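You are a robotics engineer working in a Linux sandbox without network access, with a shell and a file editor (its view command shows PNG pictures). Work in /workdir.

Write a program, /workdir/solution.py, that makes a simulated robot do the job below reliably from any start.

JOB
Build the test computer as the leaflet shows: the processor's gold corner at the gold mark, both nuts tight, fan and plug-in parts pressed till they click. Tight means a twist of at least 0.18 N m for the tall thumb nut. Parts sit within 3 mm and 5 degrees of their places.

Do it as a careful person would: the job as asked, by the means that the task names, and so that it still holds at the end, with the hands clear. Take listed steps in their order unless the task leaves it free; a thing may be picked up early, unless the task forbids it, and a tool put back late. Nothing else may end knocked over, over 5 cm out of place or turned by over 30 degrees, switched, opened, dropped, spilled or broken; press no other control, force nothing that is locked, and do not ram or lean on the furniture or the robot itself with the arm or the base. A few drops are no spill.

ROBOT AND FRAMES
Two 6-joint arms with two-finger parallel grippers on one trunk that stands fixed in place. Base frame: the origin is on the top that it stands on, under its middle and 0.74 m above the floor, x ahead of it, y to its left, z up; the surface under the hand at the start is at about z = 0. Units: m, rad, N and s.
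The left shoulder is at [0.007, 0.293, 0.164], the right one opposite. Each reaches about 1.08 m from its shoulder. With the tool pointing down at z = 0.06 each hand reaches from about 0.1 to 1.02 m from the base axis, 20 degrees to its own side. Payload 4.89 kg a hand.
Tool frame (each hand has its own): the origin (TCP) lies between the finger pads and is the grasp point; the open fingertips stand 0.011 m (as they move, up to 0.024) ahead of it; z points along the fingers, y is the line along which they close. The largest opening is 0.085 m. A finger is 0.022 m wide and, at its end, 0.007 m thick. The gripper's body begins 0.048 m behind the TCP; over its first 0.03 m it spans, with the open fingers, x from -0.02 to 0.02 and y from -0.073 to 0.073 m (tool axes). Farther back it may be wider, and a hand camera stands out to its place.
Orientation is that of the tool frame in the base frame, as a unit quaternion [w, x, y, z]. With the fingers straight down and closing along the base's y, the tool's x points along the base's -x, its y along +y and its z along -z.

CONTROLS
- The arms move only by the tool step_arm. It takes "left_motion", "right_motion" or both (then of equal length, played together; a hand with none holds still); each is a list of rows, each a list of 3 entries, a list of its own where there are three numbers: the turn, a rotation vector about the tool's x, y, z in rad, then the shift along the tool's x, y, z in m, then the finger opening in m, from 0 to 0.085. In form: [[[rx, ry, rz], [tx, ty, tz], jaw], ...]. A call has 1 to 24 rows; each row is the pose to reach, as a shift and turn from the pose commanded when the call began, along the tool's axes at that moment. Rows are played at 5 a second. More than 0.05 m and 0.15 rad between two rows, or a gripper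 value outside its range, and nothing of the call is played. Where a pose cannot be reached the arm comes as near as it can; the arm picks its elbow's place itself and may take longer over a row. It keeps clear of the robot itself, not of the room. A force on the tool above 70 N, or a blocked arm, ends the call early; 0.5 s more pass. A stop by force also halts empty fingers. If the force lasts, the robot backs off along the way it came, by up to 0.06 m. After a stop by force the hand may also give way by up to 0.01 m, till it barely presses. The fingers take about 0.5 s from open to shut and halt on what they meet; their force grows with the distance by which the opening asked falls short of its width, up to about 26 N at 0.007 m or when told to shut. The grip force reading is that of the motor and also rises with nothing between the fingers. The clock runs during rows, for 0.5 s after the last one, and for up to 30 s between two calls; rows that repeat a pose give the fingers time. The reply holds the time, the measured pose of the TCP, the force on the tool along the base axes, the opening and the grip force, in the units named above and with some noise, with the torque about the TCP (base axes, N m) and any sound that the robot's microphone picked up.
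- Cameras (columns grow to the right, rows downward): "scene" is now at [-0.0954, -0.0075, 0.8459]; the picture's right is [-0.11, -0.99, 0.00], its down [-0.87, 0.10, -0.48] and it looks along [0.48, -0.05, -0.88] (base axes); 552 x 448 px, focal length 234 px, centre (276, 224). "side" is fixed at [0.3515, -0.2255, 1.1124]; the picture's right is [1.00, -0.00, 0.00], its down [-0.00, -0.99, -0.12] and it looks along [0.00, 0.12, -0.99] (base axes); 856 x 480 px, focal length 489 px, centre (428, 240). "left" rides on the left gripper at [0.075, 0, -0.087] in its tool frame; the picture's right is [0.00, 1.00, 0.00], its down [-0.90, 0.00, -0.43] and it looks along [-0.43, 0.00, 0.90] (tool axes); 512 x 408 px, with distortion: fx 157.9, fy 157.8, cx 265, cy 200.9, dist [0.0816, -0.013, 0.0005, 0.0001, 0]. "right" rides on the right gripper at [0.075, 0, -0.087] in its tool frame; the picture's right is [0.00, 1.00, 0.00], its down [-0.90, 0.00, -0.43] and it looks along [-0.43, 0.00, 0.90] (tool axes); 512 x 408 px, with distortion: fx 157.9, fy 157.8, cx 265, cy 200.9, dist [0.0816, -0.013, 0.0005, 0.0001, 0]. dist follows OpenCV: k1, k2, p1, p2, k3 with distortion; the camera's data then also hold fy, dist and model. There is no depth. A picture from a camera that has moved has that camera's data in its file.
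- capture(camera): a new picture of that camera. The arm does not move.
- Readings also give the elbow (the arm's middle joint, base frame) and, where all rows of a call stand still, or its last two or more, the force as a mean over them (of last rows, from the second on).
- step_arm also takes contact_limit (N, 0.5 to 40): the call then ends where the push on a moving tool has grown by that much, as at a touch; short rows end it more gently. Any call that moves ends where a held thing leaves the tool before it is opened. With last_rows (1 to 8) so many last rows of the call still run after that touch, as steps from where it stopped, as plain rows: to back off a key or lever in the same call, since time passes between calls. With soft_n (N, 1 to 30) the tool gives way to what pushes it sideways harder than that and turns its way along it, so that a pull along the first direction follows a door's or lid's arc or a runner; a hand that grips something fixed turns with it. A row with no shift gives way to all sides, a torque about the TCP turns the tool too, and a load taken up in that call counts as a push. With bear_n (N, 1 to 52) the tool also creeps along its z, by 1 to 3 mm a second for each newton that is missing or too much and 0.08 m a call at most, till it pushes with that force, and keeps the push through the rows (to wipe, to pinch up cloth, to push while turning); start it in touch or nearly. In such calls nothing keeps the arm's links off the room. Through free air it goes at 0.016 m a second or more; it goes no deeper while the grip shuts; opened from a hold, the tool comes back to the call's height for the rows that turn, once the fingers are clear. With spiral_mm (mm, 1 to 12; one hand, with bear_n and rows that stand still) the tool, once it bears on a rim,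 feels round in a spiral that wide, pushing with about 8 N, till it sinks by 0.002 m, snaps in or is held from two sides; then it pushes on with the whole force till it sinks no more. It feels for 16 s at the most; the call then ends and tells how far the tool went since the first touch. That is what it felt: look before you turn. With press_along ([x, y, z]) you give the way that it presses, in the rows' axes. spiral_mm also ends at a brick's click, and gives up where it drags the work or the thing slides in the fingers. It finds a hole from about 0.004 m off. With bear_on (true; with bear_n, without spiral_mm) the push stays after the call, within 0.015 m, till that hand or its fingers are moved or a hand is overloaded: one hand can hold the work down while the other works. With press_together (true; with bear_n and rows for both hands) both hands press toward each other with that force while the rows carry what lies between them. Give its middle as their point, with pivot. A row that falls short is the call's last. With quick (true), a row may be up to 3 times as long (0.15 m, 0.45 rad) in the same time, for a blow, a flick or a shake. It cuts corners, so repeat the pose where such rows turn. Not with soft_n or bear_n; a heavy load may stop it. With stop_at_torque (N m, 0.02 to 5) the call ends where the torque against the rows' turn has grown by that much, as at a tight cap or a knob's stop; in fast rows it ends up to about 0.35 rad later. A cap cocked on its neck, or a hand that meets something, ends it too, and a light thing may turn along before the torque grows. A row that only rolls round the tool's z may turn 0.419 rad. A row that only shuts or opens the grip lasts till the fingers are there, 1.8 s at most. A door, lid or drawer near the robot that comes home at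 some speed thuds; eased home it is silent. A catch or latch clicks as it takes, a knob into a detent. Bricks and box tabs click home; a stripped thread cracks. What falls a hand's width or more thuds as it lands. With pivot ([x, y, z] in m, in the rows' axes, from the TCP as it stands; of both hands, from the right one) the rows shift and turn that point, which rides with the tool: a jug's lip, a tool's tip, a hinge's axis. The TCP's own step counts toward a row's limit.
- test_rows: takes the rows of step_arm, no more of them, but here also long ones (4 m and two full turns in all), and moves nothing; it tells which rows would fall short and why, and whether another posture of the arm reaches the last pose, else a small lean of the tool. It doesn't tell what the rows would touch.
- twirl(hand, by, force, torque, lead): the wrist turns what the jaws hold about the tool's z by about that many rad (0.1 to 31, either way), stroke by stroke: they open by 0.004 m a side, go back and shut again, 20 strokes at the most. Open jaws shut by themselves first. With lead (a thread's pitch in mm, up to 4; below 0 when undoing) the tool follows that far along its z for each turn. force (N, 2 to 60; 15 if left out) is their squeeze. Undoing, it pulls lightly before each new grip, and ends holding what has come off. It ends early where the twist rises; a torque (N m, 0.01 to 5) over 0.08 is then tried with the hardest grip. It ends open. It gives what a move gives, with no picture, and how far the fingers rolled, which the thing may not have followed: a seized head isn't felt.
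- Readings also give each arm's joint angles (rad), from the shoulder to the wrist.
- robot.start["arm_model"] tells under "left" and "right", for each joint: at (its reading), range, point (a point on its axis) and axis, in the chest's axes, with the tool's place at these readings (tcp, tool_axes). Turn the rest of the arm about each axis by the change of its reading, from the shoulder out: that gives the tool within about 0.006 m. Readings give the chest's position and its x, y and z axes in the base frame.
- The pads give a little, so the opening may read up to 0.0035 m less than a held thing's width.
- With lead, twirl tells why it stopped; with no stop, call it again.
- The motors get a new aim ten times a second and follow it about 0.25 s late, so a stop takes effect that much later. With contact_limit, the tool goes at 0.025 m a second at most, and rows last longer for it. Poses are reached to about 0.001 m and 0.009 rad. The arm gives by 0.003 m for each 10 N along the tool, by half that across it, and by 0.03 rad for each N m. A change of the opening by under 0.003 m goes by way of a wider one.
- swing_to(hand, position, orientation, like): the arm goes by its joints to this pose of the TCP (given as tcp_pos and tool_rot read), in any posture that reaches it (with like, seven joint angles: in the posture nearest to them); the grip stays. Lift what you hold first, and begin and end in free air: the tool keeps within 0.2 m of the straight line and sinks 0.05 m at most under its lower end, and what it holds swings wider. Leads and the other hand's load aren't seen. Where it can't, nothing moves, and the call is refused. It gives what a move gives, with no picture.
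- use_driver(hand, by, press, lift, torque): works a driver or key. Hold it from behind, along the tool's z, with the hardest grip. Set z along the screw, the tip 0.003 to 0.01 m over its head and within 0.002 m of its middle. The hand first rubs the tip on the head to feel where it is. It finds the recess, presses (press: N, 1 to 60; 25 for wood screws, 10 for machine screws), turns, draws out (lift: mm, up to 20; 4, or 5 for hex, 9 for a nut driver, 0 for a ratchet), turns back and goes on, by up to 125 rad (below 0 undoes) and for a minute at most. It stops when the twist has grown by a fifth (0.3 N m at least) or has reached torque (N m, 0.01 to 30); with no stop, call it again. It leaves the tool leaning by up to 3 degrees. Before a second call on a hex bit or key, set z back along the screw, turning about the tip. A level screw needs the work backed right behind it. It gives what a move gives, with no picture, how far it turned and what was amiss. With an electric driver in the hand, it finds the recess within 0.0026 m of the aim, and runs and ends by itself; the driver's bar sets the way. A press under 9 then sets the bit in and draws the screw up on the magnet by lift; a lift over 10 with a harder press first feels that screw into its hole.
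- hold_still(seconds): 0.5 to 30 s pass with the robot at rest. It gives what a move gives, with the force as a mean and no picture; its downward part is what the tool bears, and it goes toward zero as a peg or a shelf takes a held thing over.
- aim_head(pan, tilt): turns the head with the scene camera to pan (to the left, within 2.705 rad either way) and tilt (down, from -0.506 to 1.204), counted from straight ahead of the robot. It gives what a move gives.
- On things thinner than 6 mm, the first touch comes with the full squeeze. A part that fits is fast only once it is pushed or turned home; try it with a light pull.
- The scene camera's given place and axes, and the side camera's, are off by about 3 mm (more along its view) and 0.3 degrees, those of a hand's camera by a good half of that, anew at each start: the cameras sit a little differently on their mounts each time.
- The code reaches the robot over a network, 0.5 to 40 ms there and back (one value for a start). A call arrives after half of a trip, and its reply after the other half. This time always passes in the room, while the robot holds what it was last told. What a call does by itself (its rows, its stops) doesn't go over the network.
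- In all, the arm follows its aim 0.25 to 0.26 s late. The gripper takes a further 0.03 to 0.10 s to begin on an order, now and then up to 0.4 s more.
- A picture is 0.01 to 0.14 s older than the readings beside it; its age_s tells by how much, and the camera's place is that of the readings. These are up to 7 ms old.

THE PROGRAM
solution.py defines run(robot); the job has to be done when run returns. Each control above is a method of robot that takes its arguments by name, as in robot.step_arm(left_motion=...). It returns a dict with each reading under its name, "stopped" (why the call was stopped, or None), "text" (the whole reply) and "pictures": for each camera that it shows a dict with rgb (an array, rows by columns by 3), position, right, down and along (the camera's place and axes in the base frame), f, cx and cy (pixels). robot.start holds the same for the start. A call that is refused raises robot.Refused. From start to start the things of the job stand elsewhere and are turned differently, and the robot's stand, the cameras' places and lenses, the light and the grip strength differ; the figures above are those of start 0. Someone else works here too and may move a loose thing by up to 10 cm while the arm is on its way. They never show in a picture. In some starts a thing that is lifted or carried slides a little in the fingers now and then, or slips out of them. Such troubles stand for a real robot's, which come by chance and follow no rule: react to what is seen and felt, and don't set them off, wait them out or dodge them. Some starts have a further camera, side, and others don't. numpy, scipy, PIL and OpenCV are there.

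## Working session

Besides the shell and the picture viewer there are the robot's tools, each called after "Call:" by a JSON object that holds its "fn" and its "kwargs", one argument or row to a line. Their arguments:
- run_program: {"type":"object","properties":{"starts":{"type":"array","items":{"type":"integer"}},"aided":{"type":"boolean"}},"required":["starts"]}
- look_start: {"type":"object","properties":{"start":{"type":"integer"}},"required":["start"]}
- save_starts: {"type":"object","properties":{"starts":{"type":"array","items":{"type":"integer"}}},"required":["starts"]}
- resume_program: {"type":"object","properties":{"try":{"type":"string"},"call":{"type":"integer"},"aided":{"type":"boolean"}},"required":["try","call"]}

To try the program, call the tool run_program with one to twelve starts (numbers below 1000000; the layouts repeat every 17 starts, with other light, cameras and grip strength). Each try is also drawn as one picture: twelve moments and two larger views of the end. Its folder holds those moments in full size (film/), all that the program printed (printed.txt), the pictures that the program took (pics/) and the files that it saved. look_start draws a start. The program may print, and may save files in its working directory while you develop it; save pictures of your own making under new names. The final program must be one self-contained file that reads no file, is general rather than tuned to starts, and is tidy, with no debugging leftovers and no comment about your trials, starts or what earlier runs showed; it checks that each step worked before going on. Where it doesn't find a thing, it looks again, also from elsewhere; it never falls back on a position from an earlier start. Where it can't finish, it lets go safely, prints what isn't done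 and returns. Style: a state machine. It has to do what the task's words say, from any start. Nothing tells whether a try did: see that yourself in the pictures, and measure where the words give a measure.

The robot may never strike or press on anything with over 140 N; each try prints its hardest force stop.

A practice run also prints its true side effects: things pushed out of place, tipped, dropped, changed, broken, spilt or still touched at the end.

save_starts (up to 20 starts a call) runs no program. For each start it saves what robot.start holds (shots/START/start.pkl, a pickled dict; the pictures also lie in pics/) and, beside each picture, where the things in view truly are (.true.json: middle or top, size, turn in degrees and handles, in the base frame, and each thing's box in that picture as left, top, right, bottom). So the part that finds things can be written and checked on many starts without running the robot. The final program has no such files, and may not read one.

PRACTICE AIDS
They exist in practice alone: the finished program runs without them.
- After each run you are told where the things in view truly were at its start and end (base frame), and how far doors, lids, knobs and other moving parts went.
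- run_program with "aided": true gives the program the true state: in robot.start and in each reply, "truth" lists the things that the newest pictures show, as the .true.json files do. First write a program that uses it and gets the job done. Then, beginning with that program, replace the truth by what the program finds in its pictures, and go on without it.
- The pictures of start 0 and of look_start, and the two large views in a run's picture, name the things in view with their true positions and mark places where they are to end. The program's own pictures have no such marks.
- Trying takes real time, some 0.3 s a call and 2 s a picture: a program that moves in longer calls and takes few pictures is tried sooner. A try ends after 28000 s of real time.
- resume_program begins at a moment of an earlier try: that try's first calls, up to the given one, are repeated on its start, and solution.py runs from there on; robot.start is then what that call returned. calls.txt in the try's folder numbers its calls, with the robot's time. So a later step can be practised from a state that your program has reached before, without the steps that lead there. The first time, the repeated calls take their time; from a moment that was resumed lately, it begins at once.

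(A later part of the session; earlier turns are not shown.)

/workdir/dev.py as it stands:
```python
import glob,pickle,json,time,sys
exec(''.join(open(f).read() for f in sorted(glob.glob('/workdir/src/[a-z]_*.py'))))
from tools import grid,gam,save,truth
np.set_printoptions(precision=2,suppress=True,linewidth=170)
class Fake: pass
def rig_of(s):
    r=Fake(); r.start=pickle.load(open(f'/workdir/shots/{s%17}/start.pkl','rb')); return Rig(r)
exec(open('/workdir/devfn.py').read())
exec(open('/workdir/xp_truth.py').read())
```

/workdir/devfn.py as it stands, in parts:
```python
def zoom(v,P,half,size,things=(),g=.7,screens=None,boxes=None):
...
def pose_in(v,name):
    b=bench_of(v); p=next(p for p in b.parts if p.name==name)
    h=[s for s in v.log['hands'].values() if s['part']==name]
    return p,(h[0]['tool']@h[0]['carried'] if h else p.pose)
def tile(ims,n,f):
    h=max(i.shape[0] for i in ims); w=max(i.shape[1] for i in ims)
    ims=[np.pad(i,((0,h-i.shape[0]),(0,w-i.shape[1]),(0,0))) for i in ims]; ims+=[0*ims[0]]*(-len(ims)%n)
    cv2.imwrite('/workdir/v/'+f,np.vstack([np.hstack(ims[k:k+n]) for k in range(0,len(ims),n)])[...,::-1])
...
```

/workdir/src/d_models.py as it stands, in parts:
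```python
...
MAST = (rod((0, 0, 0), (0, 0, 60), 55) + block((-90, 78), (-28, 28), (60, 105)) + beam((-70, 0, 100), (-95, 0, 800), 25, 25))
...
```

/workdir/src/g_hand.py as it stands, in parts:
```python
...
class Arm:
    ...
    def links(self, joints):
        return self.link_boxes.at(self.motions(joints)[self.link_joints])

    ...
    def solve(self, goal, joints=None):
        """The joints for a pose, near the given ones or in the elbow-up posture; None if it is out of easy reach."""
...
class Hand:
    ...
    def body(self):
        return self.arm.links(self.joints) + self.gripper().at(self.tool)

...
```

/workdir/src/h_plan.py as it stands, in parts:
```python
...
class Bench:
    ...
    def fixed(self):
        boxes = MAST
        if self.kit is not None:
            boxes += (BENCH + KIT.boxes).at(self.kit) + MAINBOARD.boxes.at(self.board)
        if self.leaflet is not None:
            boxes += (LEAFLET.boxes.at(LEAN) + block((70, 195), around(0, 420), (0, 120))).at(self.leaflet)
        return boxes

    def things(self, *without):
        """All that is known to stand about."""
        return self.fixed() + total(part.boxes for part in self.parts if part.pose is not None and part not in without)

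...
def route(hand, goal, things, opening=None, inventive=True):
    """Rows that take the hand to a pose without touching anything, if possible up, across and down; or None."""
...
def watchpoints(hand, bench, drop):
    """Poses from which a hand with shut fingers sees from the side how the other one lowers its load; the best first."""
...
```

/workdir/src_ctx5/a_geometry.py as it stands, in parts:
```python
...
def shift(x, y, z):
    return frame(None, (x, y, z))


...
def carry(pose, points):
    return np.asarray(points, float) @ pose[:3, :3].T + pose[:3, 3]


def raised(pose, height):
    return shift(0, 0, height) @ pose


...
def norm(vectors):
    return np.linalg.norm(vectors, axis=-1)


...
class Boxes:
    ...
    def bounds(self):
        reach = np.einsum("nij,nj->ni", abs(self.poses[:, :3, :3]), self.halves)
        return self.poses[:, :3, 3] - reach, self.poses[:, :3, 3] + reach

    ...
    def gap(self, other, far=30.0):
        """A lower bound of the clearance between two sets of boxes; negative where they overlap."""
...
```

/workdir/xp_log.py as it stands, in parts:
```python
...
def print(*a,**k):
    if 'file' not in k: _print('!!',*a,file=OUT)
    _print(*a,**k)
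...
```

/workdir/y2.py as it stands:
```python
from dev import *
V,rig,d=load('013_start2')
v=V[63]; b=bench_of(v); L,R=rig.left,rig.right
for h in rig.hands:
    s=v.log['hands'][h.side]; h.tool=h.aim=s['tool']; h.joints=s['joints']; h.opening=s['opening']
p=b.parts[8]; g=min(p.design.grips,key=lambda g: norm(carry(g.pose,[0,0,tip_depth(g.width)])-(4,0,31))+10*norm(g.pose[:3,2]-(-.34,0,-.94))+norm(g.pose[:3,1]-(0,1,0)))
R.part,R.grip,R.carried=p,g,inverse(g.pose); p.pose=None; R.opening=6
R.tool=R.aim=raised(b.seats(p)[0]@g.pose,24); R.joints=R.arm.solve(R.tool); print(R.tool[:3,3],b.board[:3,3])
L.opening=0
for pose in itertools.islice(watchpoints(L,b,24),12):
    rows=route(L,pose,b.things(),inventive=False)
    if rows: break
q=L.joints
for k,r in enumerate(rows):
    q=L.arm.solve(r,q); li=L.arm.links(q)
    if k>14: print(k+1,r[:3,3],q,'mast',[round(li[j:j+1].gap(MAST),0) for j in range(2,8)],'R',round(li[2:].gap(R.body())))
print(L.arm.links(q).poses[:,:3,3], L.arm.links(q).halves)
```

View /workdir/runs/013_start2/film/06_303s.png

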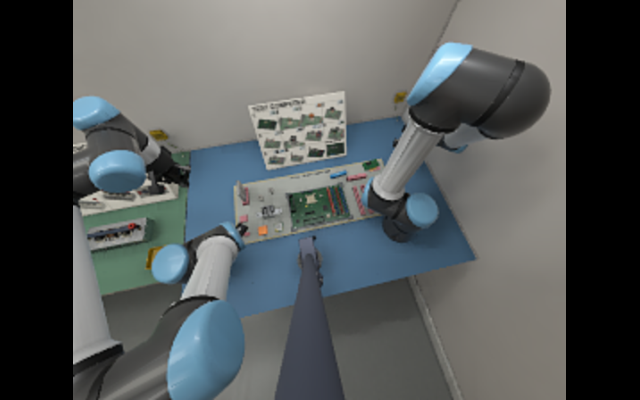

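```bash
cd /workdir && export OMP_NUM_THREADS=1 OPENBLAS_NUM_THREADS=1 && sed -i '/^for pose in itertools/,$d' y2.py && cat >> y2.py <<'E'
R.tool=R.aim=shift(3.3,-.5,1.5)@R.tool; R.joints=R.arm.solve(R.tool); p.pose=None
for pose in itertools.islice(watchpoints(L,b,24),12):
    rows=route(L,pose,b.things(),inventive=False)
    print(pose[:3,3],pose[:3,2],rows and len(rows),rows and min(norm(r[:3,3]-(184.4,-116.7,152.7)) for r in rows))
    if rows and min(norm(r[:3,3]-(184.4,-116.7,152.7)) for r in rows)<25:
        q=L.joints
        for k,r in enumerate(rows):
            q=L.arm.solve(r,q); li=L.arm.links(q)
            if k>17: print('  ',k+1,r[:3,3],q,'mast',[round(li[j:j+1].gap(MAST,99)) for j in range(2,8)],'R',round(li[2:].gap(R.body(),99)))
E
python3 y2.py; sed -n '/^approach memory module 3/,/^set_down/p' runs/013_start2/detail.txt | cut -c1-150
```

```text
[ 243.4  -183.91  100.09] [229.17 -85.89   0.08]
[ 190.66 -117.13  138.41] [-0.32 -0.88 -0.35] 25 15.603779366881843
   19 [ 223.44 -107.12  259.26] [ 0.6   0.05  2.37  3.05  0.51 -1.54] mast [99, 99, 99, 99, 99, 99] R 99
   20 [ 190.66 -117.13  260.  ] [ 0.64  0.09  2.38  3.13  0.46 -1.6 ] mast [99, 99, 99, 99, 99, 99] R 99
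   21 [ 190.66 -117.13  260.  ] [ 0.64  0.09  2.38  3.13  0.46 -1.6 ] mast [99, 99, 99, 99, 99, 99] R 99
   22 [ 190.66 -117.12  229.61] [ 0.64  0.17  2.41  3.25  0.46 -1.6 ] mast [99, 99, 99, 99, 99, 99] R 99
   23 [ 190.65 -117.12  199.22] [ 0.64  0.27  2.43  3.36  0.46 -1.6 ] mast [99, 99, 99, 99, 99, 99] R 99
   24 [ 190.65 -117.12  168.83] [ 0.64  0.37  2.44  3.47  0.46 -1.6 ] mast [99, 99, 99, 99, 99, 99] R 99
   25 [ 190.66 -117.13  138.41] [ 0.64  0.47  2.44  3.58  0.46 -1.6 ] mast [99, 99, 99, 99, 99, 99] R 99
[ 313.89 -111.15   90.17] [-0.41 -0.81 -0.42] 13 143.9068723990886
[ 162.88 -148.    138.41] [ 0.16 -0.92 -0.35] None None
[ 330.14 -134.23   90.17] [-0.6  -0.68 -0.42] 14 159.55395151748502
[ 334.29 -137.37   97.5 ] [-0.1  -0.82 -0.57] 16 161.06198255455195
[ 362.71 -130.79   99.15] [-0.35 -0.84 -0.42] 14 186.70652956376256
[ 193.46 -110.36  127.25] [ 0.13 -0.84 -0.53] 18 27.75024411746581
[ 214.02 -102.29  127.25] [-0.09 -0.84 -0.53] 19 41.62527666592412
[287.22 -55.75  99.15] [ 0.34 -0.84 -0.42] 16 130.9719598637187
[ 175.7  -123.47  127.25] [ 0.34 -0.77 -0.53] 21 11.087410577466907
   19 [ 175.69 -123.46  175.76] [ 1.09  0.26  2.44  3.71  1.52 -0.89] mast [99, 99, 99, 92, 76, 99] R 99
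   20 [ 175.69 -123.46  151.52] [ 1.09  0.34  2.45  3.8   1.52 -0.89] mast [99, 99, 99, 80, 64, 89] R 99
   21 [ 175.7  -123.47  127.25] [ 1.09  0.43  2.45  3.89  1.52 -0.89] mast [99, 86, 99, 69, 44, 65] R 99
[232.65 -88.    80.29] [-0.76 -0.31 -0.57] 20 91.62417002939326
[ 211.21 -108.81   85.31] [-0.24 -0.79 -0.56] 26 72.95363753874626
approach memory module 3 #231 t378 real663
    measure memory module 3 1.14 [ 0.1 -0.9  0.2 -1.5  0.  -0. ] ['1.16', '0.82', '1.07'] tilt 9  e-t[ 0.3 -2.   0.3] y-90 t2
grasp memory module 3 #233 t389 real669
carry_over memory module 3 #239 t398 real676
     #242 l t409 [ 184.4 -116.7  152.7] F [-0.2 -0.5 -0.7]  o0.0 ['the left forearm leant on something, up to 41 N', 'hardest press of base, trunk or 
!! memory module 3: the left hand was stopped on its way
recover memory module 3 #242 t409 real692
     #243 r t410 [ 246.7 -184.4  101.6] F [-0.1 -0.3 -0.3]  o6.2 ['hardest press of base, trunk or arm so far: 41 N', 'stops so far: 1']
regrip memory module 3 #243 t410 real694
set_down memory module 3 #243 t410 real694
approach memory module 3 #254 t439 real736
     #255 r t446 [ 410.3 -576.6   68.3] F [ 0.  -0.1  0.1]  o50.2 ['hardest press of base, trunk or arm so far: 41 N', 'stops so far: 1']
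    measure memory module 3 1.28 [-0.  -0.1 -0.1 -0.  -0.   0.1] ['1.20', '1.35', '1.27'] tilt 90  e-t[-0.1  0.8 -0.1] y90 t90
grasp memory module 3 #256 t446 real741
     #257 r t448 [ 411.7 -577.    50.3] F [-0.5 -0.2  0.7]  o50.2 ['hardest press of base, trunk or arm so far: 41 N', 'stops so far: 1']
     #258 r t449 [ 411.5 -576.8   23.8] F [ 0.4  0.  -0.3]  o50.2 ['hardest press of base, trunk or arm so far: 41 N', 'stops so far: 1']
     #259 r t451 [ 411.8 -577.    21. ] F [-0.5  0.6  0.6]  o50.2 ['hardest press of base, trunk or arm so far: 41 N', 'stops so far: 1', "stopped in 
     #260 r t452 [ 411.1 -576.3   23.3] F [-0.1 -0.7 -0.9]  o50.2 ['hardest press of base, trunk or arm so far: 41 N', 'stops so far: 1']
     #261 r t453 [ 411.2 -576.4   23.5] F [-0.   0.2  0.3]  o33.9 ['hardest press of base, trunk or arm so far: 41 N', 'stops so far: 1']
     #262 r t455 [ 410.8 -575.9   53.5] F [-0.3 -0.2  0.2]  o33.9 ['hardest press of base, trunk or arm so far: 41 N', 'stops so far: 1']
hand_over memory module 3 #262 t455 real748
     #263 r t460 [376.  -30.8 233.9] F [-0.1  0.  -1.1]  o33.9 ['hardest press of base, trunk or arm so far: 41 N', 'stops so far: 1']
     #264 r t461 [356.  -10.3 243.6] F [ 1.  -0.2 -0.9]  o33.9 ['hardest press of base, trunk or arm so far: 41 N', 'stops so far: 1']
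     #265 l t466 [271.4  41.6 277.9] F [-0.5  0.1  0.4]  o16.1 ['hardest press of base, trunk or arm so far: 41 N', 'stops so far: 1']
    load True [ 0.2  0.5 -0.2 -0.8 -0.2 -0. ] ['1.30', '0.85']  e-t[ 1.  -0.1  0. ] y92 t50
     #268 l t468 [291.1  24.1 253.9] F [-0.5 -0.9  0. ]  o16.1 ['hardest press of base, trunk or arm so far: 41 N', 'stops so far: 1']
     #269 l t470 [291.   25.2 254.1] F [ 0.1 -0.5  0.7]  o16.1 ['hardest press of base, trunk or arm so far: 41 N', 'stops so far: 1']
     #270 l t471 [291.9  24.7 253.4] F [ 0.4 -0.8  0.2]  o16.1 ['hardest press of base, trunk or arm so far: 41 N', 'stops so far: 1']
     #271 l t473 [291.3  23.7 253.7] F [-0.1 -0.3  0.4]  o16.1 ['hardest press of base, trunk or arm so far: 41 N', 'stops so far: 1']
     #272 l t474 [307.1  10.3 238.1] F [0.2 0.1 0.1]  o16.1 ['hardest press of base, trunk or arm so far: 41 N', 'stops so far: 1']
     #273 l t476 [307.   10.4 238. ] F [ 0.1  0.2 -0. ]  o6.0 ['hardest press of base, trunk or arm so far: 41 N', 'stops so far: 1']
     #274 r t477 [356.3 -10.5 243.6] F [0.1 0.  0.1]  o41.8 ['hardest press of base, trunk or arm so far: 41 N', 'stops so far: 1']
     #275 r t478 [357.8 -56.3 281.7] F [ 0.  -0.3 -0.6]  o41.8 ['hardest press of base, trunk or arm so far: 41 N', 'stops so far: 1']
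carry_over memory module 3 #275 t478 real772
     #276 r t483 [ 297.2 -360.2  279.8] F [-0.8 -0.3  0.1]  o41.8 ['hardest press of base, trunk or arm so far: 41 N', 'stops so far: 1']
     #277 l t488 [ 265.3 -181.6  125.5] F [0.2 0.3 0.5]  o6.0 ['hardest press of base, trunk or arm so far: 41 N', 'stops so far: 1']
     #278 l t489 [ 263.8 -181.6  100.1] F [-0.1  0.3 -0.8]  o6.0 ['hardest press of base, trunk or arm so far: 41 N', 'stops so far: 1']
     #279 l t490 [ 265.6 -184.5   98.6] F [-0.1 -0.7  0.1]  o6.0 ['hardest press of base, trunk or arm so far: 41 N', 'stops so far: 1']
     #280 r t491 [ 297.3 -360.1  279.8] F [ 0.1  0.1 -0.2]  o0.0 ['hardest press of base, trunk or arm so far: 41 N', 'stops so far: 1']
     #281 r t494 [ 310.3 -256.5   88.8] F [-0.2 -0.8 -0.7]  o0.0 ['hardest press of base, trunk or arm so far: 41 N', 'stops so far: 1']
aim memory module 3 #281 t494 real788
    load True [-2.3 -0.2  2.6  0.7 -3.8  0.1] ['0.96', '1.16']  e-t[ 0.2 -0.7  0.2] y-90 t4
    board [0.13, 0.07, -0.09] [-0.83, -0.75, -0.16]
insert memory module 3 #283 t494 real791
     #284 l t497 [ 0.4 -1.  11.7 -0.3 -0.1  0.1] e-t[0.4 0.3 0.2] y-90 t0 F [ 0.  -0.2 -0.5]  o6.0 ['hardest press of base, trunk or arm so far: 41 N'
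     #285 l t498 [ 0.1 -1.2 10.8 -0.3 -0.1  0.2] e-t[0.1 0.  0.3] y-90 t0 F [-0.3 -0.7  0.2]  o6.0 ['hardest press of base, trunk or arm so far: 41 N'
     #286 l t500 [ 0.4 -1.3 12.2 -0.4 -0.2  0.1] e-t[ 0.4  0.  -0.3] y-90 t0 F [-0.5 -0.4  0.6]  o6.0 ['hardest press of base, trunk or arm so far: 41
     #287 l t501 [ 0.5 -0.7 11.7  0.2  0.  -0.1] e-t[0.6 0.4 0.2] y-90 t1 F [0.3 0.  0.5]  o6.0 ['hardest press of base, trunk or arm so far: 41 N', '
     #288 l t502 [ 0.5 -0.5 10.8  0.1  0.  -0.1] e-t[0.6 0.7 0.3] y-90 t1 F [-0.6  0.9 -0.5]  o6.0 ['hardest press of base, trunk or arm so far: 41 N'
     #289 l t504 [ 0.5 -1.1  6.6  0.1 -0.1 -0.1] e-t[ 0.5  0.1 -0.9] y-90 t1 F [-0.6  0.  -0.8]  o6.0 ['hardest press of base, trunk or arm so far: 41
     #290 l t505 [ 1.5 -2.3 13.4  0.1 -0.1 -0.1] e-t[ 0.5 -0.1 -0.1] y-90 t1 F [-0.2  0.3  0.6]  o6.0 ['hardest press of base, trunk or arm so far: 41
     #291 l t506 [-0.3  0.5 12.4 -0.3  0.   0.2] e-t[ 0.8 -0.3 -0.1] y-90 t0 F [ 0.5 -0.5  0. ]  o6.0 ['hardest press of base, trunk or arm so far: 41
     #292 l t507 [-0.4 -0.7 11.9 -0.3 -0.1  0.1] e-t[ 0.6 -0.4 -0.6] y-90 t0 F [0.7 0.7 0.6]  o6.0 ['hardest press of base, trunk or arm so far: 41 N'
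     #293 l t509 [ 0.1  0.6 12.5  0.1  0.  -0.1] e-t[ 0.2 -0.2 -0. ] y-90 t1 F [0.3 0.2 0.3]  o6.0 ['hardest press of base, trunk or arm so far: 41 N'
     #294 l t510 [-0.4  0.5 12.   0.1 -0.1 -0.1] e-t[ 0.6 -0.3 -0.5] y-90 t1 F [-0.6 -0.2 -0.1]  o6.0 ['hardest press of base, trunk or arm so far: 41
     #295 l t511 [ 0.6  0.1  8.2 -0.1 -0.1  0. ] e-t[ 0.6 -0.7 -0.3] y-90 t1 F [ 0.9 -1.1 -0.5]  o6.0 ['hardest press of base, trunk or arm so far: 41
     #296 l t512 [ 0.5  0.1  6.8 -0.1  0.2 -0.1] e-t[ 0.6  0.3 -0.7] y-90 t1 F [1.7 0.1 2.7] {'bear_n': 5} o6.0 ['hardest press of base, trunk or arm 
push_home memory module 3 #296 t512 real817
     #297 l t515 [ 1.1 -0.2  3.7 -0.2  0.1  0. ] e-t[ 0.2  0.1 -0.8] y-90 t2 F [5.4 0.5 8.6] {'bear_n': 10} o6.0 ['hardest press of base, trunk or arm
     #298 l t518 [ 1.4 -0.4  0.9 -0.3 -0.2 -0.1] e-t[ 0.4 -0.1 -1.6] y-90 t2 F [ 3.  -0.7 15.8] {'bear_n': 16} o6.0 ['hardest press of base, trunk or 
     #299 l t520 [ 1.5 -1.7  0.2 -0.3 -0.4  0. ] e-t[ 0.5 -0.4 -2.3] y-90 t4 F [ 1.2  0.9 22.1] {'bear_n': 22} o6.0 ['hardest press of base, trunk or 
     #300 l t521 [ 1.4 -0.7  0.2 -0.4 -0.4 -0.1] e-t[ 0.4 -0.4 -2.3] y-90 t2 F [ 2.5 -1.8 10.8]  o6.0 ['hardest press of base, trunk or arm so far: 41
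    load True [ 0.8 -0.3 -1.7  0.4  1.9 -0. ] ['1.04', '0.68']  e-t[-0.2 -0.7 -0.5] y-90 t2
withdraw memory module 3 #302 t521 real832
     #303 l t523 [ 265.7 -183.6   93. ] F [-0.1 -0.1  0.2]  o6.0 ['hardest press of base, trunk or arm so far: 41 N', 'stops so far: 1']
aim memory module 3 #303 t523 real835
    load True [-1.  -0.8  1.5  1.2 -2.1 -0.1] ['1.02', '1.10']  e-t[ 0.3  0.3 -0.2] y-90 t1
    board [0.1, 0.33, -0.0] [-0.73, -0.42, -0.17]
insert memory module 3 #305 t523 real838
     #306 l t525 [-0.1 -1.1 12.3 -0.3  0.1  0.2] e-t[ 0.1  0.5 -0.2] y-90 t0 F [-0.4 -0.1  0.1]  o6.0 ['hardest press of base, trunk or arm so far: 41
     #307 l t526 [ 0.4 -0.  12.4  0.   0.1  0.2] e-t[ 0.6  0.5 -0.1] y-90 t0 F [-0.3  0.  -0.6]  o6.0 ['hardest press of base, trunk or arm so far: 41
     #308 l t528 [ 0.3 -0.5  6.6  0.  -0.   0.2] e-t[ 0.5 -0.   0.1] y-90 t0 F [-1.3 -1.1  0.2]  o6.0 ['hardest press of base, trunk or arm so far: 41
     #309 l t529 [ 0.3 -0.2  6.  -0.1  0.3  0.2] e-t[ 0.6  0.3 -0.5] y-90 t0 F [-0.5 -0.6  3.1] {'bear_n': 5} o6.0 ['hardest press of base, trunk or a
push_home memory module 3 #309 t529 real847
     #310 l t532 [ 0.9 -0.9  3.5 -0.3  0.3  0.2] e-t[ 0.2 -0.3 -1. ] y-90 t2 F [ 0.4 -1.   9.8] {'bear_n': 10} o6.0 ['hardest press of base, trunk or 
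     #311 l t534 [ 1.4 -1.2  0.9 -0.3 -0.1  0.2] e-t[ 0.6 -0.6 -2.6] y-90 t3 F [ 1.8 -1.1 16.9] {'bear_n': 16} o6.0 ['hardest press of base, trunk or 
     #312 l t537 [ 1.3 -1.9  0.2 -0.3 -0.2  0.2] e-t[ 0.3 -1.3 -2.3] y-90 t4 F [ 1.   0.  19.8] {'bear_n': 22} o6.0 ['hardest press of base, trunk or 
     #313 l t538 [ 1.3 -1.5  0.1 -0.4 -0.3  0.2] e-t[ 0.3 -0.8 -2.4] y-90 t3 F [ 2.  -3.2  9.3]  o6.0 ['hardest press of base, trunk or arm so far: 41
    load True [ 0.7  0.5 -2.  -0.7  1.9  0.1] ['1.06', '0.65']  e-t[-0.3 -0.7 -0.4] y-90 t3
withdraw memory module 3 #315 t538 real866
     #316 l t540 [ 266.7 -184.5   91.6] F [0.2 0.1 0.1]  o6.0 ['hardest press of base, trunk or arm so far: 41 N', 'stops so far: 1']
aim memory module 3 #316 t540 real869
    load True [-0.6 -0.3  1.4  1.1 -1.7 -0.1] ['0.83', '1.10']  e-t[ 0.   0.4 -0.7] y-90 t0
    board [-0.09, -0.26, 0.02] [-0.82, -0.68, -0.15]
insert memory module 3 #318 t540 real872
     #319 l t542 [-0.8  1.8 12.2 -0.4  0.2 -0.2] e-t[ 0.3  0.1 -0.3] y-90 t0 F [-1.  -0.1  0.1]  o6.0 ['hardest press of base, trunk or arm so far: 41
     #320 l t544 [-0.6  2.  12.1  0.2  0.  -0.2] e-t[ 0.5  0.2 -0.4] y-90 t0 F [ 0.  -0.2  0.1]  o6.0 ['hardest press of base, trunk or arm so far: 41
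     #321 l t545 [-0.6  1.6 11.7 -0.1  0.   0. ] e-t[ 0.5 -0.2  0.2] y-90 t0 F [0.4 0.2 0.5]  o6.0 ['hardest press of base, trunk or arm so far: 41 N'
     #322 l t546 [ 0.5  1.6 12.1 -0.1 -0.1  0. ] e-t[ 0.5 -0.2 -0.4] y-90 t0 F [0.1 0.1 0.2]  o6.0 ['hardest press of base, trunk or arm so far: 41 N'
     #323 l t548 [ 0.4  1.   6.5 -0.3 -0.1  0. ] e-t[0.4 0.4 0. ] y-90 t0 F [0.4 0.  0. ]  o6.0 ['hardest press of base, trunk or arm so far: 41 N', '
     #324 l t549 [ 0.5  1.   6.  -0.1  0.1 -0.1] e-t[ 0.6  0.3 -0.5] y-90 t1 F [-0.4  0.8  3.4] {'bear_n': 5} o6.0 ['hardest press of base, trunk or a
push_home memory module 3 #324 t549 real885
     #325 l t551 [ 0.9 -0.1  3.7 -0.5  0.3 -0.1] e-t[ 0.  -0.7 -0.8] y-90 t2 F [ 0.9 -0.5  9.6] {'bear_n': 10} o6.0 ['hardest press of base, trunk or 
     #326 l t554 [ 1.6 -0.5  0.9 -0.5 -0.3 -0.1] e-t[ 0.6 -0.1 -1.6] y-90 t3 F [ 2.5 -0.4 15.1] {'bear_n': 16} o6.0 ['hardest press of base, trunk or 
     #327 l t556 [ 1.5 -1.7  0.2 -0.6 -0.4  0. ] e-t[ 0.4 -1.2 -2.3] y-90 t4 F [-0.1  0.1 22. ] {'bear_n': 22} o6.0 ['hardest press of base, trunk or 
     #328 l t558 [ 1.3 -0.4  0.1 -0.6 -0.4 -0.1] e-t[ 0.2  0.  -2.4] y-90 t3 F [ 1.7 -2.6 11.2]  o6.0 ['hardest press of base, trunk or arm so far: 41
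    load True [ 1.2  0.4 -2.  -1.1  2.1  0.3] ['1.10', '0.68']  e-t[-0.4 -0.2 -0.2] y-90 t3
withdraw memory module 3 #330 t558 real900
     #331 l t560 [ 265.6 -183.8   91.8] F [0.1 0.4 0.1]  o6.0 ['hardest press of base, trunk or arm so far: 41 N', 'stops so far: 1']
aim memory module 3 #331 t560 real903
    load True [-0.9 -0.6  1.6  1.6 -1.7 -0.5] ['0.52', '1.12']  e-t[-0.   0.6 -0.2] y-90 t1
    board [0.17, 0.34, -0.0] [-0.65, -0.33, -0.15]
insert memory module 3 #333 t560 real906
     #334 l t562 [-0.5 -0.7 11.7  0.4  0.1 -0.4] e-t[-0.2  0.8 -0.8] y-91 t0 F [0.5 0.7 0.4]  o6.0 ['hardest press of base, trunk or arm so far: 41 N'
     #335 l t563 [-0.8 -2.4 11.4  0.3  0.1  0.1] e-t[ 0.5  0.2 -0.1] y-90 t0 F [-0.2 -0.2  0. ]  o6.0 ['hardest press of base, trunk or arm so far: 41
     #336 l t565 [-0.5 -1.4 11.3  0.2  0.1  0.1] e-t[-0.2  0.2 -0.2] y-90 t0 F [ 0.6 -0.8  0.4]  o6.0 ['hardest press of base, trunk or arm so far: 41
     #337 l t566 [ 0.  -1.6  7.4  0.2  0.1  0.1] e-t[ 0.3 -0.  -0.1] y-90 t1 F [ 0.1 -0.2 -0.6]  o6.0 ['hardest press of base, trunk or arm so far: 41
     #338 l t567 [-0.1 -1.7  5.5  0.3  0.2  0.1] e-t[ 0.2 -0.1 -0. ] y-90 t1 F [0.4 0.2 2. ] {'bear_n': 5} o6.0 ['hardest press of base, trunk or arm 
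push_home memory module 3 #338 t567 real916
     #339 l t570 [ 0.1 -2.1  4.6 -0.1  0.2  0.2] e-t[ 0.4 -0.5 -1. ] y-90 t2 F [ 1.3 -0.7  8. ] {'bear_n': 10} o6.0 ['hardest press of base, trunk or 
     #340 l t572 [ 0.9 -2.4  0.9  0.   0.1  0.2] e-t[ 0.2 -0.9 -1.6] y-90 t6 F [ 3.4  0.3 13. ] {'bear_n': 16} o6.4 ['hardest press of base, trunk or 
     #341 l t575 [ 1.  -3.3 -0.2 -0.1 -0.4  0.2] e-t[ 0.1 -1.7 -1.7] y-90 t7 F [ 0.2  1.4 20. ] {'bear_n': 22} o6.4 ['heard: snap', 'hardest press of 
release memory module 3 #341 t575 real927
     #342 l t576 [ 0.9 -3.1 -0.2 -0.1 -0.4  0.2] e-t[-0.  -1.5 -1.7] y-90 t6 F [ 1.3 -0.8 11.3]  o6.4 ['hardest press of base, trunk or arm so far: 41
     #343 l t577 [ 0.9 -3.   0.  -0.1 -0.4  0.3] e-t[-0.  -1.4 -2.5] y-90 t6 F [0.1 0.1 0.5]  o10.0 ['hardest press of base, trunk or arm so far: 41 N
     #344 l t579 [ 267.6 -189.2  113.9] F [ 0.4  0.2 -0.3]  o10.0 ['hardest press of base, trunk or arm so far: 41 N', 'stops so far: 1']
< truncated lines 140-255 >
...019
     #397 r t651 [ 307.1 -334.1   87.7] F [0.5 0.4 0.2]  o85.4 ['hardest press of base, trunk or arm so far: 41 N', 'stops so far: 1']
     #399 r t652 [ 307.8 -455.3   87. ] F [ 0.7 -0.2  0.5]  o85.4 ['hardest press of base, trunk or arm so far: 41 N', 'stops so far: 1']
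    measure memory module 4 1.03 [-0.2 -3.3 -0.2 -8.2  0.2 -0. ] ['0.93', '0.70'] tilt 8  e-t[ 0.1 -2.1  0.4] y-90 t1
    measure memory module 4 1.03 [  1.2  -6.8   0.5 -11.9   0.    0.2] ['0.91', '0.66'] tilt 8  e-t[ 0.1 -1.9  0.3] y-90 t1
judge memory module 4 #400 t652 real1025
plan memory module 4 #400 t652 real1025
    r w6 o22 c5.5+3.1 tip[ 2.  0. 25.] z[-0.3  0.  -0.9] y[0. 1. 0.] -> r w6 o12 c5.5+4.6 tip[ 2.  0. 25.] z[-0.3  0.  -0.9] y[0. 1. 0.] 
approach memory module 4 #400 t652 real1026
     #401 r t657 [ 243.  -386.6   97.4] F [-0.2  0.4  1.2]  o21.2 ['hardest press of base, trunk or arm so far: 41 N', 'stops so far: 1']
    measure memory module 4 1.09 [ 0.1 -0.8  0.1 -1.4 -0.  -0.1] ['0.90', '0.69', '1.15'] tilt 9  e-t[ 0.1 -2.3  0.4] y-90 t1
grasp memory module 4 #402 t657 real1031
     #403 r t658 [ 235.6 -387.4   80.1] F [-0.3  0.3 -1.6]  o21.2 ['hardest press of base, trunk or arm so far: 41 N', 'stops so far: 1']
     #404 r t660 [ 235.9 -386.8   80. ] F [-0.5  0.3 -0.6]  o21.2 ['hardest press of base, trunk or arm so far: 41 N', 'stops so far: 1']
     #405 r t661 [ 235.1 -386.1   80.1] F [-0.4  0.3  0.5]  o21.2 ['hardest press of base, trunk or arm so far: 41 N', 'stops so far: 1']
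     #406 r t662 [ 235.  -387.3   80.8] F [0.2 0.6 0.2]  o21.2 ['hardest press of base, trunk or arm so far: 41 N', 'stops so far: 1']
     #407 r t664 [ 225.1 -390.7   56.1] F [ 0.4 -0.3  0.5]  o21.2 ['hardest press of base, trunk or arm so far: 41 N', 'stops so far: 1']
     #408 r t665 [ 224.9 -390.1   56.1] F [0.3 1.9 0.1]  o6.5 ['hardest press of base, trunk or arm so far: 41 N', 'stops so far: 1']
     #409 r t667 [ 226.3 -391.4   87.2] F [-0.1 -0.6 -0.1]  o6.1 ['hardest press of base, trunk or arm so far: 41 N', 'stops so far: 1']
carry_over memory module 4 #409 t667 real1039
     #410 r t671 [ 242.  -203.8   92. ] F [-0.5 -0.9  0.9]  o6.1 ['hardest press of base, trunk or arm so far: 41 N', 'stops so far: 1']
     #411 l t672 [301.4 361.5 280.2] F [-0.1 -0.   0.1]  o0.0 ['hardest press of base, trunk or arm so far: 41 N', 'stops so far: 1']
     #412 l t676 [ 309.9 -139.   101.1] F [-0.6 -0.5  0.5]  o0.0 ['hardest press of base, trunk or arm so far: 41 N', 'stops so far: 1']
aim memory module 4 #412 t676 real1050
    load True [ 0.   0.1  0.2  0.  -0.1  0.5] ['0.86', '-0.00']  e-t[-0.2  0.5 -0.6] y-90 t1
    board [-0.28, 0.08, 0.03] [-0.78, 0.05, -0.12]
insert memory module 4 #414 t676 real1053
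     #415 r t679 [ 0.5  0.1 10.5 -0.4  0.2  0.1] e-t[0.7 0.1 0. ] y-90 t1 F [-1.5 -0.5 -0.7]  o6.1 ['hardest press of base, trunk or arm so far: 41 N'
     #416 r t681 [ 0.2 -0.4 10.3  0.2 -0.   0.1] e-t[ 0.3  0.5 -0.2] y-90 t1 F [-3.2 -0.1  0.5]  o6.1 ['hardest press of base, trunk or arm so far: 41
     #417 r t682 [ 1.5  0.3 11.1  0.1 -0.5 -0.1] e-t[ 0.5  0.2 -0.4] y-90 t1 F [0.2 0.3 0.2]  o6.1 ['hardest press of base, trunk or arm so far: 41 N'
     #418 r t683 [ 0.6  0.9 11.8  0.2  0.  -0. ] e-t[ 0.7 -0.2  0.3] y-90 t1 F [ 0.   1.6 -0.6]  o6.1 ['hardest press of base, trunk or arm so far: 41
     #419 r t685 [ 0.9  0.9 11.9  0.2 -0.1 -0. ] e-t[-0.  -0.2 -0.6] y-90 t1 F [ 0.4  0.  -0.9]  o6.1 ['hardest press of base, trunk or arm so far: 41
     #420 r t686 [ 0.9  0.5 11.8 -0.3  0.  -0.1] e-t[ 0.  -0.5  0.3] y-90 t1 F [ 0.7  0.3 -1.2]  o6.1 ['hardest press of base, trunk or arm so far: 41
     #421 r t687 [ 0.9 -0.4 11.5 -0.  -0.1 -0.1] e-t[-0.  -0.5 -0. ] y-90 t1 F [ 0.8 -0.1 -0.2]  o6.1 ['hardest press of base, trunk or arm so far: 41
     #422 r t689 [-0.3  0.7 11.3  0.1  0.1 -0. ] e-t[-0.2  0.6 -0.2] y-90 t1 F [0.2 0.  0.1]  o6.1 ['hardest press of base, trunk or arm so far: 41 N'
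     #423 r t690 [ 0.5  0.7  8.1  0.1  0.1 -0. ] e-t[ 0.6  0.6 -0.4] y-90 t1 F [ 0.6 -0.3 -1.5]  o6.1 ['hardest press of base, trunk or arm so far: 41
     #424 r t691 [ 0.4  0.8  6.9  0.1  0.2 -0. ] e-t[ 0.6  0.7 -0.6] y-90 t1 F [-0.8 -0.2  3.2] {'bear_n': 5} o6.1 ['hardest press of base, trunk or a
push_home memory module 4 #424 t691 real1069
     #425 r t694 [ 0.6  0.7  4.9 -0.1  0.1  0. ] e-t[ 0.7 -0.3 -0.6] y-90 t1 F [-2.3 -0.4  7.1] {'bear_n': 10} o6.1 ['hardest press of base, trunk or 
     #426 r t696 [ 0.4  0.6  3.9 -0.2  0.1 -0.1] e-t[ 0.6  0.6 -0.6] y-90 t0 F [-4.3 -1.1 16.4] {'bear_n': 16} o6.1 ['hardest press of base, trunk or 
     #427 r t699 [ 0.4 -0.   0.3 -0.2  0.3 -0.1] e-t[ 0.6 -0.  -0.3] y-90 t0 F [-2.2 -3.5 19.4] {'bear_n': 22} o6.1 ['heard: snap', 'hardest press of 
release memory module 4 #427 t699 real1079
     #428 r t700 [ 0.4 -0.   0.3 -0.2  0.2 -0.1] e-t[ 0.6 -0.  -0.2] y-90 t0 F [ 0.7 -1.6  6.3]  o6.1 ['hardest press of base, trunk or arm so far: 41
     #429 r t702 [ 0.3 -0.   0.4 -0.2  0.3 -0.2] e-t[ 0.5 -0.  -0.2] y-90 t0 F [-0. -0.  0.]  o12.1 ['hardest press of base, trunk or arm so far: 41 N
     #430 r t703 [ 255.8 -202.6  110.4] F [0.3 0.3 0.4]  o12.1 ['hardest press of base, trunk or arm so far: 41 N', 'stops so far: 1']
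check memory module 4 #430 t703 real1083
    board [0.26, 0.08, 0.03] [-0.52, 0.13, -0.09]
    measure memory module 4 0.83 [ 0.2  0.2  0.3 -0.   0.   0.2] ['0.93', '0.21'] tilt 0  e-t[ 0.7  0.3 -0.3] y-90 t0
    measure memory module 4 0.83 [ 2.5  0.8  0.1  1.   0.1 -0. ] ['0.93', '0.21'] tilt 0  e-t[ 0.7  0.3 -0.3] y-90 t0
next_part memory module 4 #432 t703 real1086
inspect network card #432 t703 real1086
     #433 l t709 [301.1 361.  277. ] F [ 0.  -0.2 -0.3]  o0.0 ['hardest press of base, trunk or arm so far: 41 N', 'stops so far: 1']
     #434 l t709 [298.8 360.7 280.3] F [ 0.8  0.9 -0.7]  o0.0 ['hardest press of base, trunk or arm so far: 41 N', 'stops so far: 1']
     #435 r t713 [ 326.9 -343.5   68.9] F [ 0.3 -0.2 -0.2]  o84.9 ['hardest press of base, trunk or arm so far: 41 N', 'stops so far: 1']
     #437 r t714 [ 446.8 -342.7   67.5] F [0.6 0.1 1. ]  o84.9 ['hardest press of base, trunk or arm so far: 41 N', 'stops so far: 1']
    measure network card 1.26 [-0.   0.5 -0.1 -0.2 -1.2 -0.5] ['1.31', '1.18'] tilt 90  e-t[-0.2  0.3  0.1] y95 t90
    measure network card 1.26 [ 0.  -0.1 -0.3  0.6 -0.8 -0. ] ['1.31', '1.18'] tilt 90  e-t[-0.2  0.3  0.1] y95 t90
    measure network card 1.26 [-0.  -0.  -0.2  0.7 -0.8  0.2] ['1.31', '1.18'] tilt 90  e-t[-0.2  0.3  0.1] y95 t90
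judge network card #438 t714 real1095
plan network card #438 t714 real1095
    r w45 o61 c10.7+3.4 tip[-5. 31. 30.] z[-0.9 -0.3  0. ] y[0. 0. 1.] -> l w12 o28 c3.4+2.7 tip[-2. -6. 35.] z[ 0.  0. -1.] y[1. 0. 0.] PASS
approach network card #438 t714 real1098
     #439 r t723 [ 398.7 -434.7  109.2] F [0.2 0.  0. ]  o60.9 ['hardest press of base, trunk or arm so far: 41 N', 'stops so far: 1']
     #440 r t724 [ 396.3 -438.1   83.8] F [-1.   0.5  1.2]  o60.9 ['hardest press of base, trunk or arm so far: 41 N', 'stops so far: 1']
    measure network card 1.00 [ 0.   0.   0.   0.   0.1 -0. ] ['1.32', '1.19', '0.36'] tilt 90  e-t[-0.1  0.3  0.1] y95 t90
grasp network card #441 t724 real1105
     #442 r t726 [ 395.7 -434.    63.7] F [0.4 0.1 0.7]  o60.9 ['hardest press of base, trunk or arm so far: 41 N', 'stops so far: 1']
     #443 r t727 [ 394.8 -433.8   63.9] F [-0.1  0.2  0.5]  o60.9 ['hardest press of base, trunk or arm so far: 41 N', 'stops so far: 1']
     #444 r t729 [ 394.4 -427.2   38. ] F [-0.7  0.8  0.1]  o60.9 ['hardest press of base, trunk or arm so far: 41 N', 'stops so far: 1']
     #445 r t731 [ 394.3 -427.2   38. ] F [ 0.2 -0.1 -0. ]  o45.4 ['hardest press of base, trunk or arm so far: 41 N', 'stops so far: 1']
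     #446 r t733 [ 395.5 -427.4   67.9] F [-0.3  0.1  0. ]  o45.4 ['hardest press of base, trunk or arm so far: 41 N', 'stops so far: 1']
hand_over network card #446 t733 real1111
     #447 r t736 [351.9 -11.  246.8] F [ 0.4 -0.8 -0.5]  o45.4 ['hardest press of base, trunk or arm so far: 41 N', 'stops so far: 1']
     #448 l t742 [269.6  44.7 269.9] F [-0.8  0.  -0.3]  o22.1 ['hardest press of base, trunk or arm so far: 41 N', 'stops so far: 1']
    load True [ 0.6  0.9  1.6 -2.7  0.5  0. ] ['1.38', '0.46']  e-t[0.1 0.2 0.4] y-173 t47
     #451 l t744 [288.4  25.5 249.9] F [0.3 0.6 0.2]  o22.1 ['hardest press of base, trunk or arm so far: 41 N', 'stops so far: 1']
     #452 l t746 [288.8  25.5 249.7] F [ 0.7  0.5 -0.2]  o22.1 ['hardest press of base, trunk or arm so far: 41 N', 'stops so far: 1']
     #453 l t747 [288.9  26.7 249.5] F [ 0.5 -0.5 -0.7]  o22.1 ['hardest press of base, trunk or arm so far: 41 N', 'stops so far: 1']
     #454 l t748 [288.9  26.7 249.1] F [-0.2  0.5 -0.2]  o22.1 ['hardest press of base, trunk or arm so far: 41 N', 'stops so far: 1']
     #455 l t750 [289.2  26.1 248.5] F [-0.4 -0.3 -0.2]  o22.1 ['hardest press of base, trunk or arm so far: 41 N', 'stops so far: 1']
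     #456 l t751 [289.3  26.1 248.7] F [-0.5  0.2 -0.4]  o22.1 ['hardest press of base, trunk or arm so far: 41 N', 'stops so far: 1']
     #457 l t752 [289.7  25.7 248.9] F [-0.1  0.4 -0.6]  o22.1 ['hardest press of base, trunk or arm so far: 41 N', 'stops so far: 1']
     #458 l t754 [304.4  13.7 231.7] F [-0.3 -0.2 -0.8]  o22.1 ['hardest press of base, trunk or arm so far: 41 N', 'stops so far: 1']
     #459 l t756 [304.4  13.6 231.7] F [ 0.1 -0.3  0.1]  o11.6 ['hardest press of base, trunk or arm so far: 41 N', 'stops so far: 1']
     #460 r t757 [351.9 -10.9 246.5] F [ 0.   0.1 -0.1]  o53.5 ['hardest press of base, trunk or arm so far: 41 N', 'stops so far: 1']
     #461 r t759 [354.9 -57.4 284.5] F [ 0.  -0.3  0.3]  o53.5 ['hardest press of base, trunk or arm so far: 41 N', 'stops so far: 1']
carry_over network card #461 t759 real1135
     #462 r t761 [ 300.5 -359.6  277.5] F [-0.9  0.4 -0.4]  o53.5 ['hardest press of base, trunk or arm so far: 41 N', 'stops so far: 1']
     #463 l t764 [193.1 -46.4 104.3] F [-0.4 -0.4 -0.5]  o11.6 ['hardest press of base, trunk or arm so far: 41 N', 'stops so far: 1']
     #464 l t765 [198.  -47.3 105.5] F [ 0.  -0.5  0.5]  o11.6 ['hardest press of base, trunk or arm so far: 41 N', 'stops so far: 1']
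     #465 r t766 [ 300.7 -359.6  277.2] F [-0.3  0.  -0. ]  o0.0 ['hardest press of base, trunk or arm so far: 41 N', 'stops so far: 1']
     #466 r t770 [297.  -39.1  77.8] F [-1.3 -0.7  0.2]  o0.0 ['hardest press of base, trunk or arm so far: 41 N', 'stops so far: 1']
aim network card #466 t770 real1148
    load True [-0.8 -0.1  0.5  0.3 -0.5 -0. ] ['0.24', '0.75']  e-t[ 0.4  0.1 -0.4] y-90 t1
    board [0.12, -0.46, 0.02] [-0.4, -0.33, -0.07]
insert network card #468 t770 real1151
     #469 l t772 [ 0.7 -0.3 11.9 -0.3 -0.  -0.3] e-t[ 0.2 -0.5  0.5] y-90 t0 F [ 0.9 -1.1 -0.7]  o11.6 ['hardest press of base, trunk or arm so far: 4
     #470 l t774 [ 1.   0.1 11.9  0.2  0.1  0.1] e-t[ 0.6 -0.4  0.5] y-90 t1 F [-0.1  0.3  0.2]  o11.6 ['hardest press of base, trunk or arm so far: 4
     #471 l t775 [ 0.4 -0.1 10.9 -0.1 -0.1  0.1] e-t[ 0.9 -0.5 -0.6] y-90 t0 F [0.  0.5 0.1]  o11.6 ['hardest press of base, trunk or arm so far: 41 N
     #472 l t777 [ 0.  -0.   5.6 -0.1 -0.1  0.1] e-t[ 0.5 -0.4  0.1] y-90 t0 F [-1.   0.5  0. ]  o11.6 ['hardest press of base, trunk or arm so far: 4
     #473 l t778 [ 0.   0.   5.6  0.1 -0.1  0.1] e-t[ 0.5 -0.4  0.2] y-90 t0 F [-0.7  0.7  4.4] {'bear_n': 5} o11.6 ['hardest press of base, trunk or 
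push_home network card #473 t778 real1164
     #474 l t780 [ 0.3 -0.1  3.7  0.  -0.   0.1] e-t[ 0.9 -0.4  0.3] y-90 t0 F [-2.1  0.1  9.6] {'bear_n': 10} o11.6 ['hardest press of base, trunk or
     #475 l t783 [ 0.3 -0.  -0.3 -0.2 -0.1  0.1] e-t[ 0.8 -0.3  0.2] y-90 t0 F [-2.8  5.2 15.1] {'bear_n': 16} o11.6 ['heard: snap', 'hardest press of
release network card #475 t783 real1172
     #476 l t784 [ 0.2  0.  -0.3 -0.3 -0.   0.1] e-t[ 0.8 -0.2  0.3] y-90 t0 F [-1.  -1.2  7.2]  o11.6 ['hardest press of base, trunk or arm so far: 4
     #477 l t785 [ 0.2  0.1 -0.3 -0.3 -0.   0.1] e-t[ 0.8 -0.1 -0.7] y-90 t0 F [-0.  -0.1  0.3]  o28.0 ['hardest press of base, trunk or arm so far: 4
     #478 l t787 [198.2 -46.6 123.9] F [ 0.4 -0.7 -0.1]  o28.0 ['hardest press of base, trunk or arm so far: 41 N', 'stops so far: 1']
check network card #478 t787 real1176
    board [0.16, 0.03, 0.02] [-0.24, -0.3, -0.05]
    measure network card 0.60 [-0.3  0.6  0.   0.1  0.1  0.1] ['0.40', '0.63'] tilt 0  e-t[ 0.5  0.3 -0.4] y-90 t0
    measure network card 0.60 [-0.  -0.2  0.4 -0.   0.2  0. ] ['0.40', '0.63'] tilt 0  e-t[ 0.5  0.3 -0.4] y-90 t0
next_part network card #480 t787 real1179
inspect buzzer #480 t787 real1179
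     #481 l t792 [299.9 360.7 279.7] F [0.6 0.7 0.3]  o28.0 ['hardest press of base, trunk or arm so far: 41 N', 'stops so far: 1']
     #482 r t797 [159.8  -5.9  62.9] F [ 0.2  0.5 -0.3]  o84.9 ['hardest press of base, trunk or arm so far: 41 N', 'stops so far: 1']
     #484 r t799 [  99.3 -111.1   60.4] F [ 0.6 -0.7 -0.8]  o84.9 ['hardest press of base, trunk or arm so far: 41 N', 'stops so far: 1']
    measure buzzer 0.75 [ 1.   0.6 -0.1  2.4 -2.9 -1.3] ['0.84', '0.66'] tilt 90  e-t[ 1.   0.3 -0.5] y40 t91
    measure buzzer 0.78 [-0.   0.2  0.3  0.9  0.5 -0.6] ['0.81', '0.74'] tilt 90  e-t[ 1.1  0.3 -0.6] y40 t91
    measure buzzer 0.81 [-0.1  0.2  0.4  0.3 -0.1 -0.3] ['0.95', '0.66'] tilt 92  e-t[ 0.7  0.4 -0.2] y40 t91
judge buzzer #485 t799 real1189
plan buzzer #485 t799 real1189
    r w17 o33 c8.9+4.0 tip[ 1. -0.  3.] z[ 0.8 -0.5 -0.3] y[-0.5 -0.9  0. ] -> - 
approach buzzer #485 t799 real1195
     #486 r t812 [102.  -43.7 149.8] F [-0.2  0.4 -0.2]  o32.3 ['hardest press of base, trunk or arm so far: 41 N', 'stops so far: 1']
     #487 r t814 [102.  -43.2  71.9] F [-0.4  0.8 -0.2]  o32.3 ['hardest press of base, trunk or arm so far: 41 N', 'stops so far: 1']
    measure buzzer 0.86 [ 0.  -0.   0.1  0.7 -0.8 -0.4] ['0.92', '0.69', '0.96'] tilt 92  e-t[ 0.7  0.3 -0.1] y40 t91
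grasp buzzer #488 t814 real1206
     #489 r t815 [ 95.6 -40.9  54.6] F [ 0.3 -0.1  0.5]  o32.3 ['hardest press of base, trunk or arm so far: 41 N', 'stops so far: 1']
     #490 r t817 [ 95.9 -39.3  54.5] F [ 0.2 -0.7 -0.3]  o32.3 ['hardest press of base, trunk or arm so far: 41 N', 'stops so far: 1']
     #491 r t818 [ 94.8 -38.5  54.5] F [ 0.5 -0.2  1.3]  o32.3 ['hardest press of base, trunk or arm so far: 41 N', 'stops so far: 1']
     #492 r t820 [ 88.2 -33.3  30.3] F [ 0.3  0.1 -0.1]  o32.3 ['hardest press of base, trunk or arm so far: 41 N', 'stops so far: 1']
     #493 r t821 [ 88.2 -33.3  30.3] F [ 0.1 -0.   0.2]  o16.7 ['hardest press of base, trunk or arm so far: 41 N', 'stops so far: 1']
     #494 r t823 [ 88.  -32.9  60.3] F [0.  0.5 0.7]  o16.7 ['hardest press of base, trunk or arm so far: 41 N', 'stops so far: 1']
set_down buzzer #494 t823 real1214
```

```bash
cd /workdir && export OMP_NUM_THREADS=1 OPENBLAS_NUM_THREADS=1 && sed -i '/^for pose in itertools/,$d' y2.py && cat >> y2.py <<'E'
pose=next(watchpoints(L,b,24)); q=L.arm.solve(raised(pose,14)); li=L.arm.links(q)
print(q); print(np.c_[li.poses[:,:3,3],li.bounds()[0][:,2]])
for pt in b.parts:
    if pt.pose is not None and li[2:].gap(pt.boxes,60)<60: print(pt.name,pt.middle,pt.top,[round(li[j:j+1].gap(pt.boxes,99)) for j in range(2,8)])
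print('fixed',[round(li[j:j+1].gap(b.fixed(),99)) for j in range(2,8)])
print([(t['name'],t['centre']) for l in d['log'][:20] for t in l['truth'] if 'disk' in t['name'] or 'leaf' in t['name']][:2], b.leaflet[:3,3])
ims=[]
for i,v in enumerate(V):
    if v.tag in('inspect memory module 4','approach memory module 4'):
        p,T=pose_in(V[[w.tag for w in V].index('approach memory module 4')],'memory module 4')
        ims.append(zoom(v,carry(T,(0,0,20)),75,500,[(p.design.shape,T)]))
tile(ims,3,'y1.png')
E
python3 y2.py
```

```text
[ 243.4  -183.91  100.09] [229.17 -85.89   0.08]
[ 0.64  0.42  2.44  3.53  0.46 -1.6 ]
[[ 59.9  420.   117.     0.  ]
 [ -1.04 338.86 164.   106.  ]
 [ 46.83 257.29 357.76 144.29]
 [147.25 245.67 551.52 483.51]
 [238.34 277.28 363.05 163.59]
 [259.78 216.15 174.57 118.37]
 [219.25 132.79 188.49 109.07]
 [260.68  76.41 228.72 148.85]]
disk drive [350.02 240.01  57.67] 107.08032884388581 [99, 99, 72, 30, 99, 99]
fixed [99, 99, 99, 91, 91, 93]
[('disk drive', [0.35, 0.24, 0.058]), ('disk drive', [0.35, 0.24, 0.058])] [481.59 -84.04  -0.01]
```

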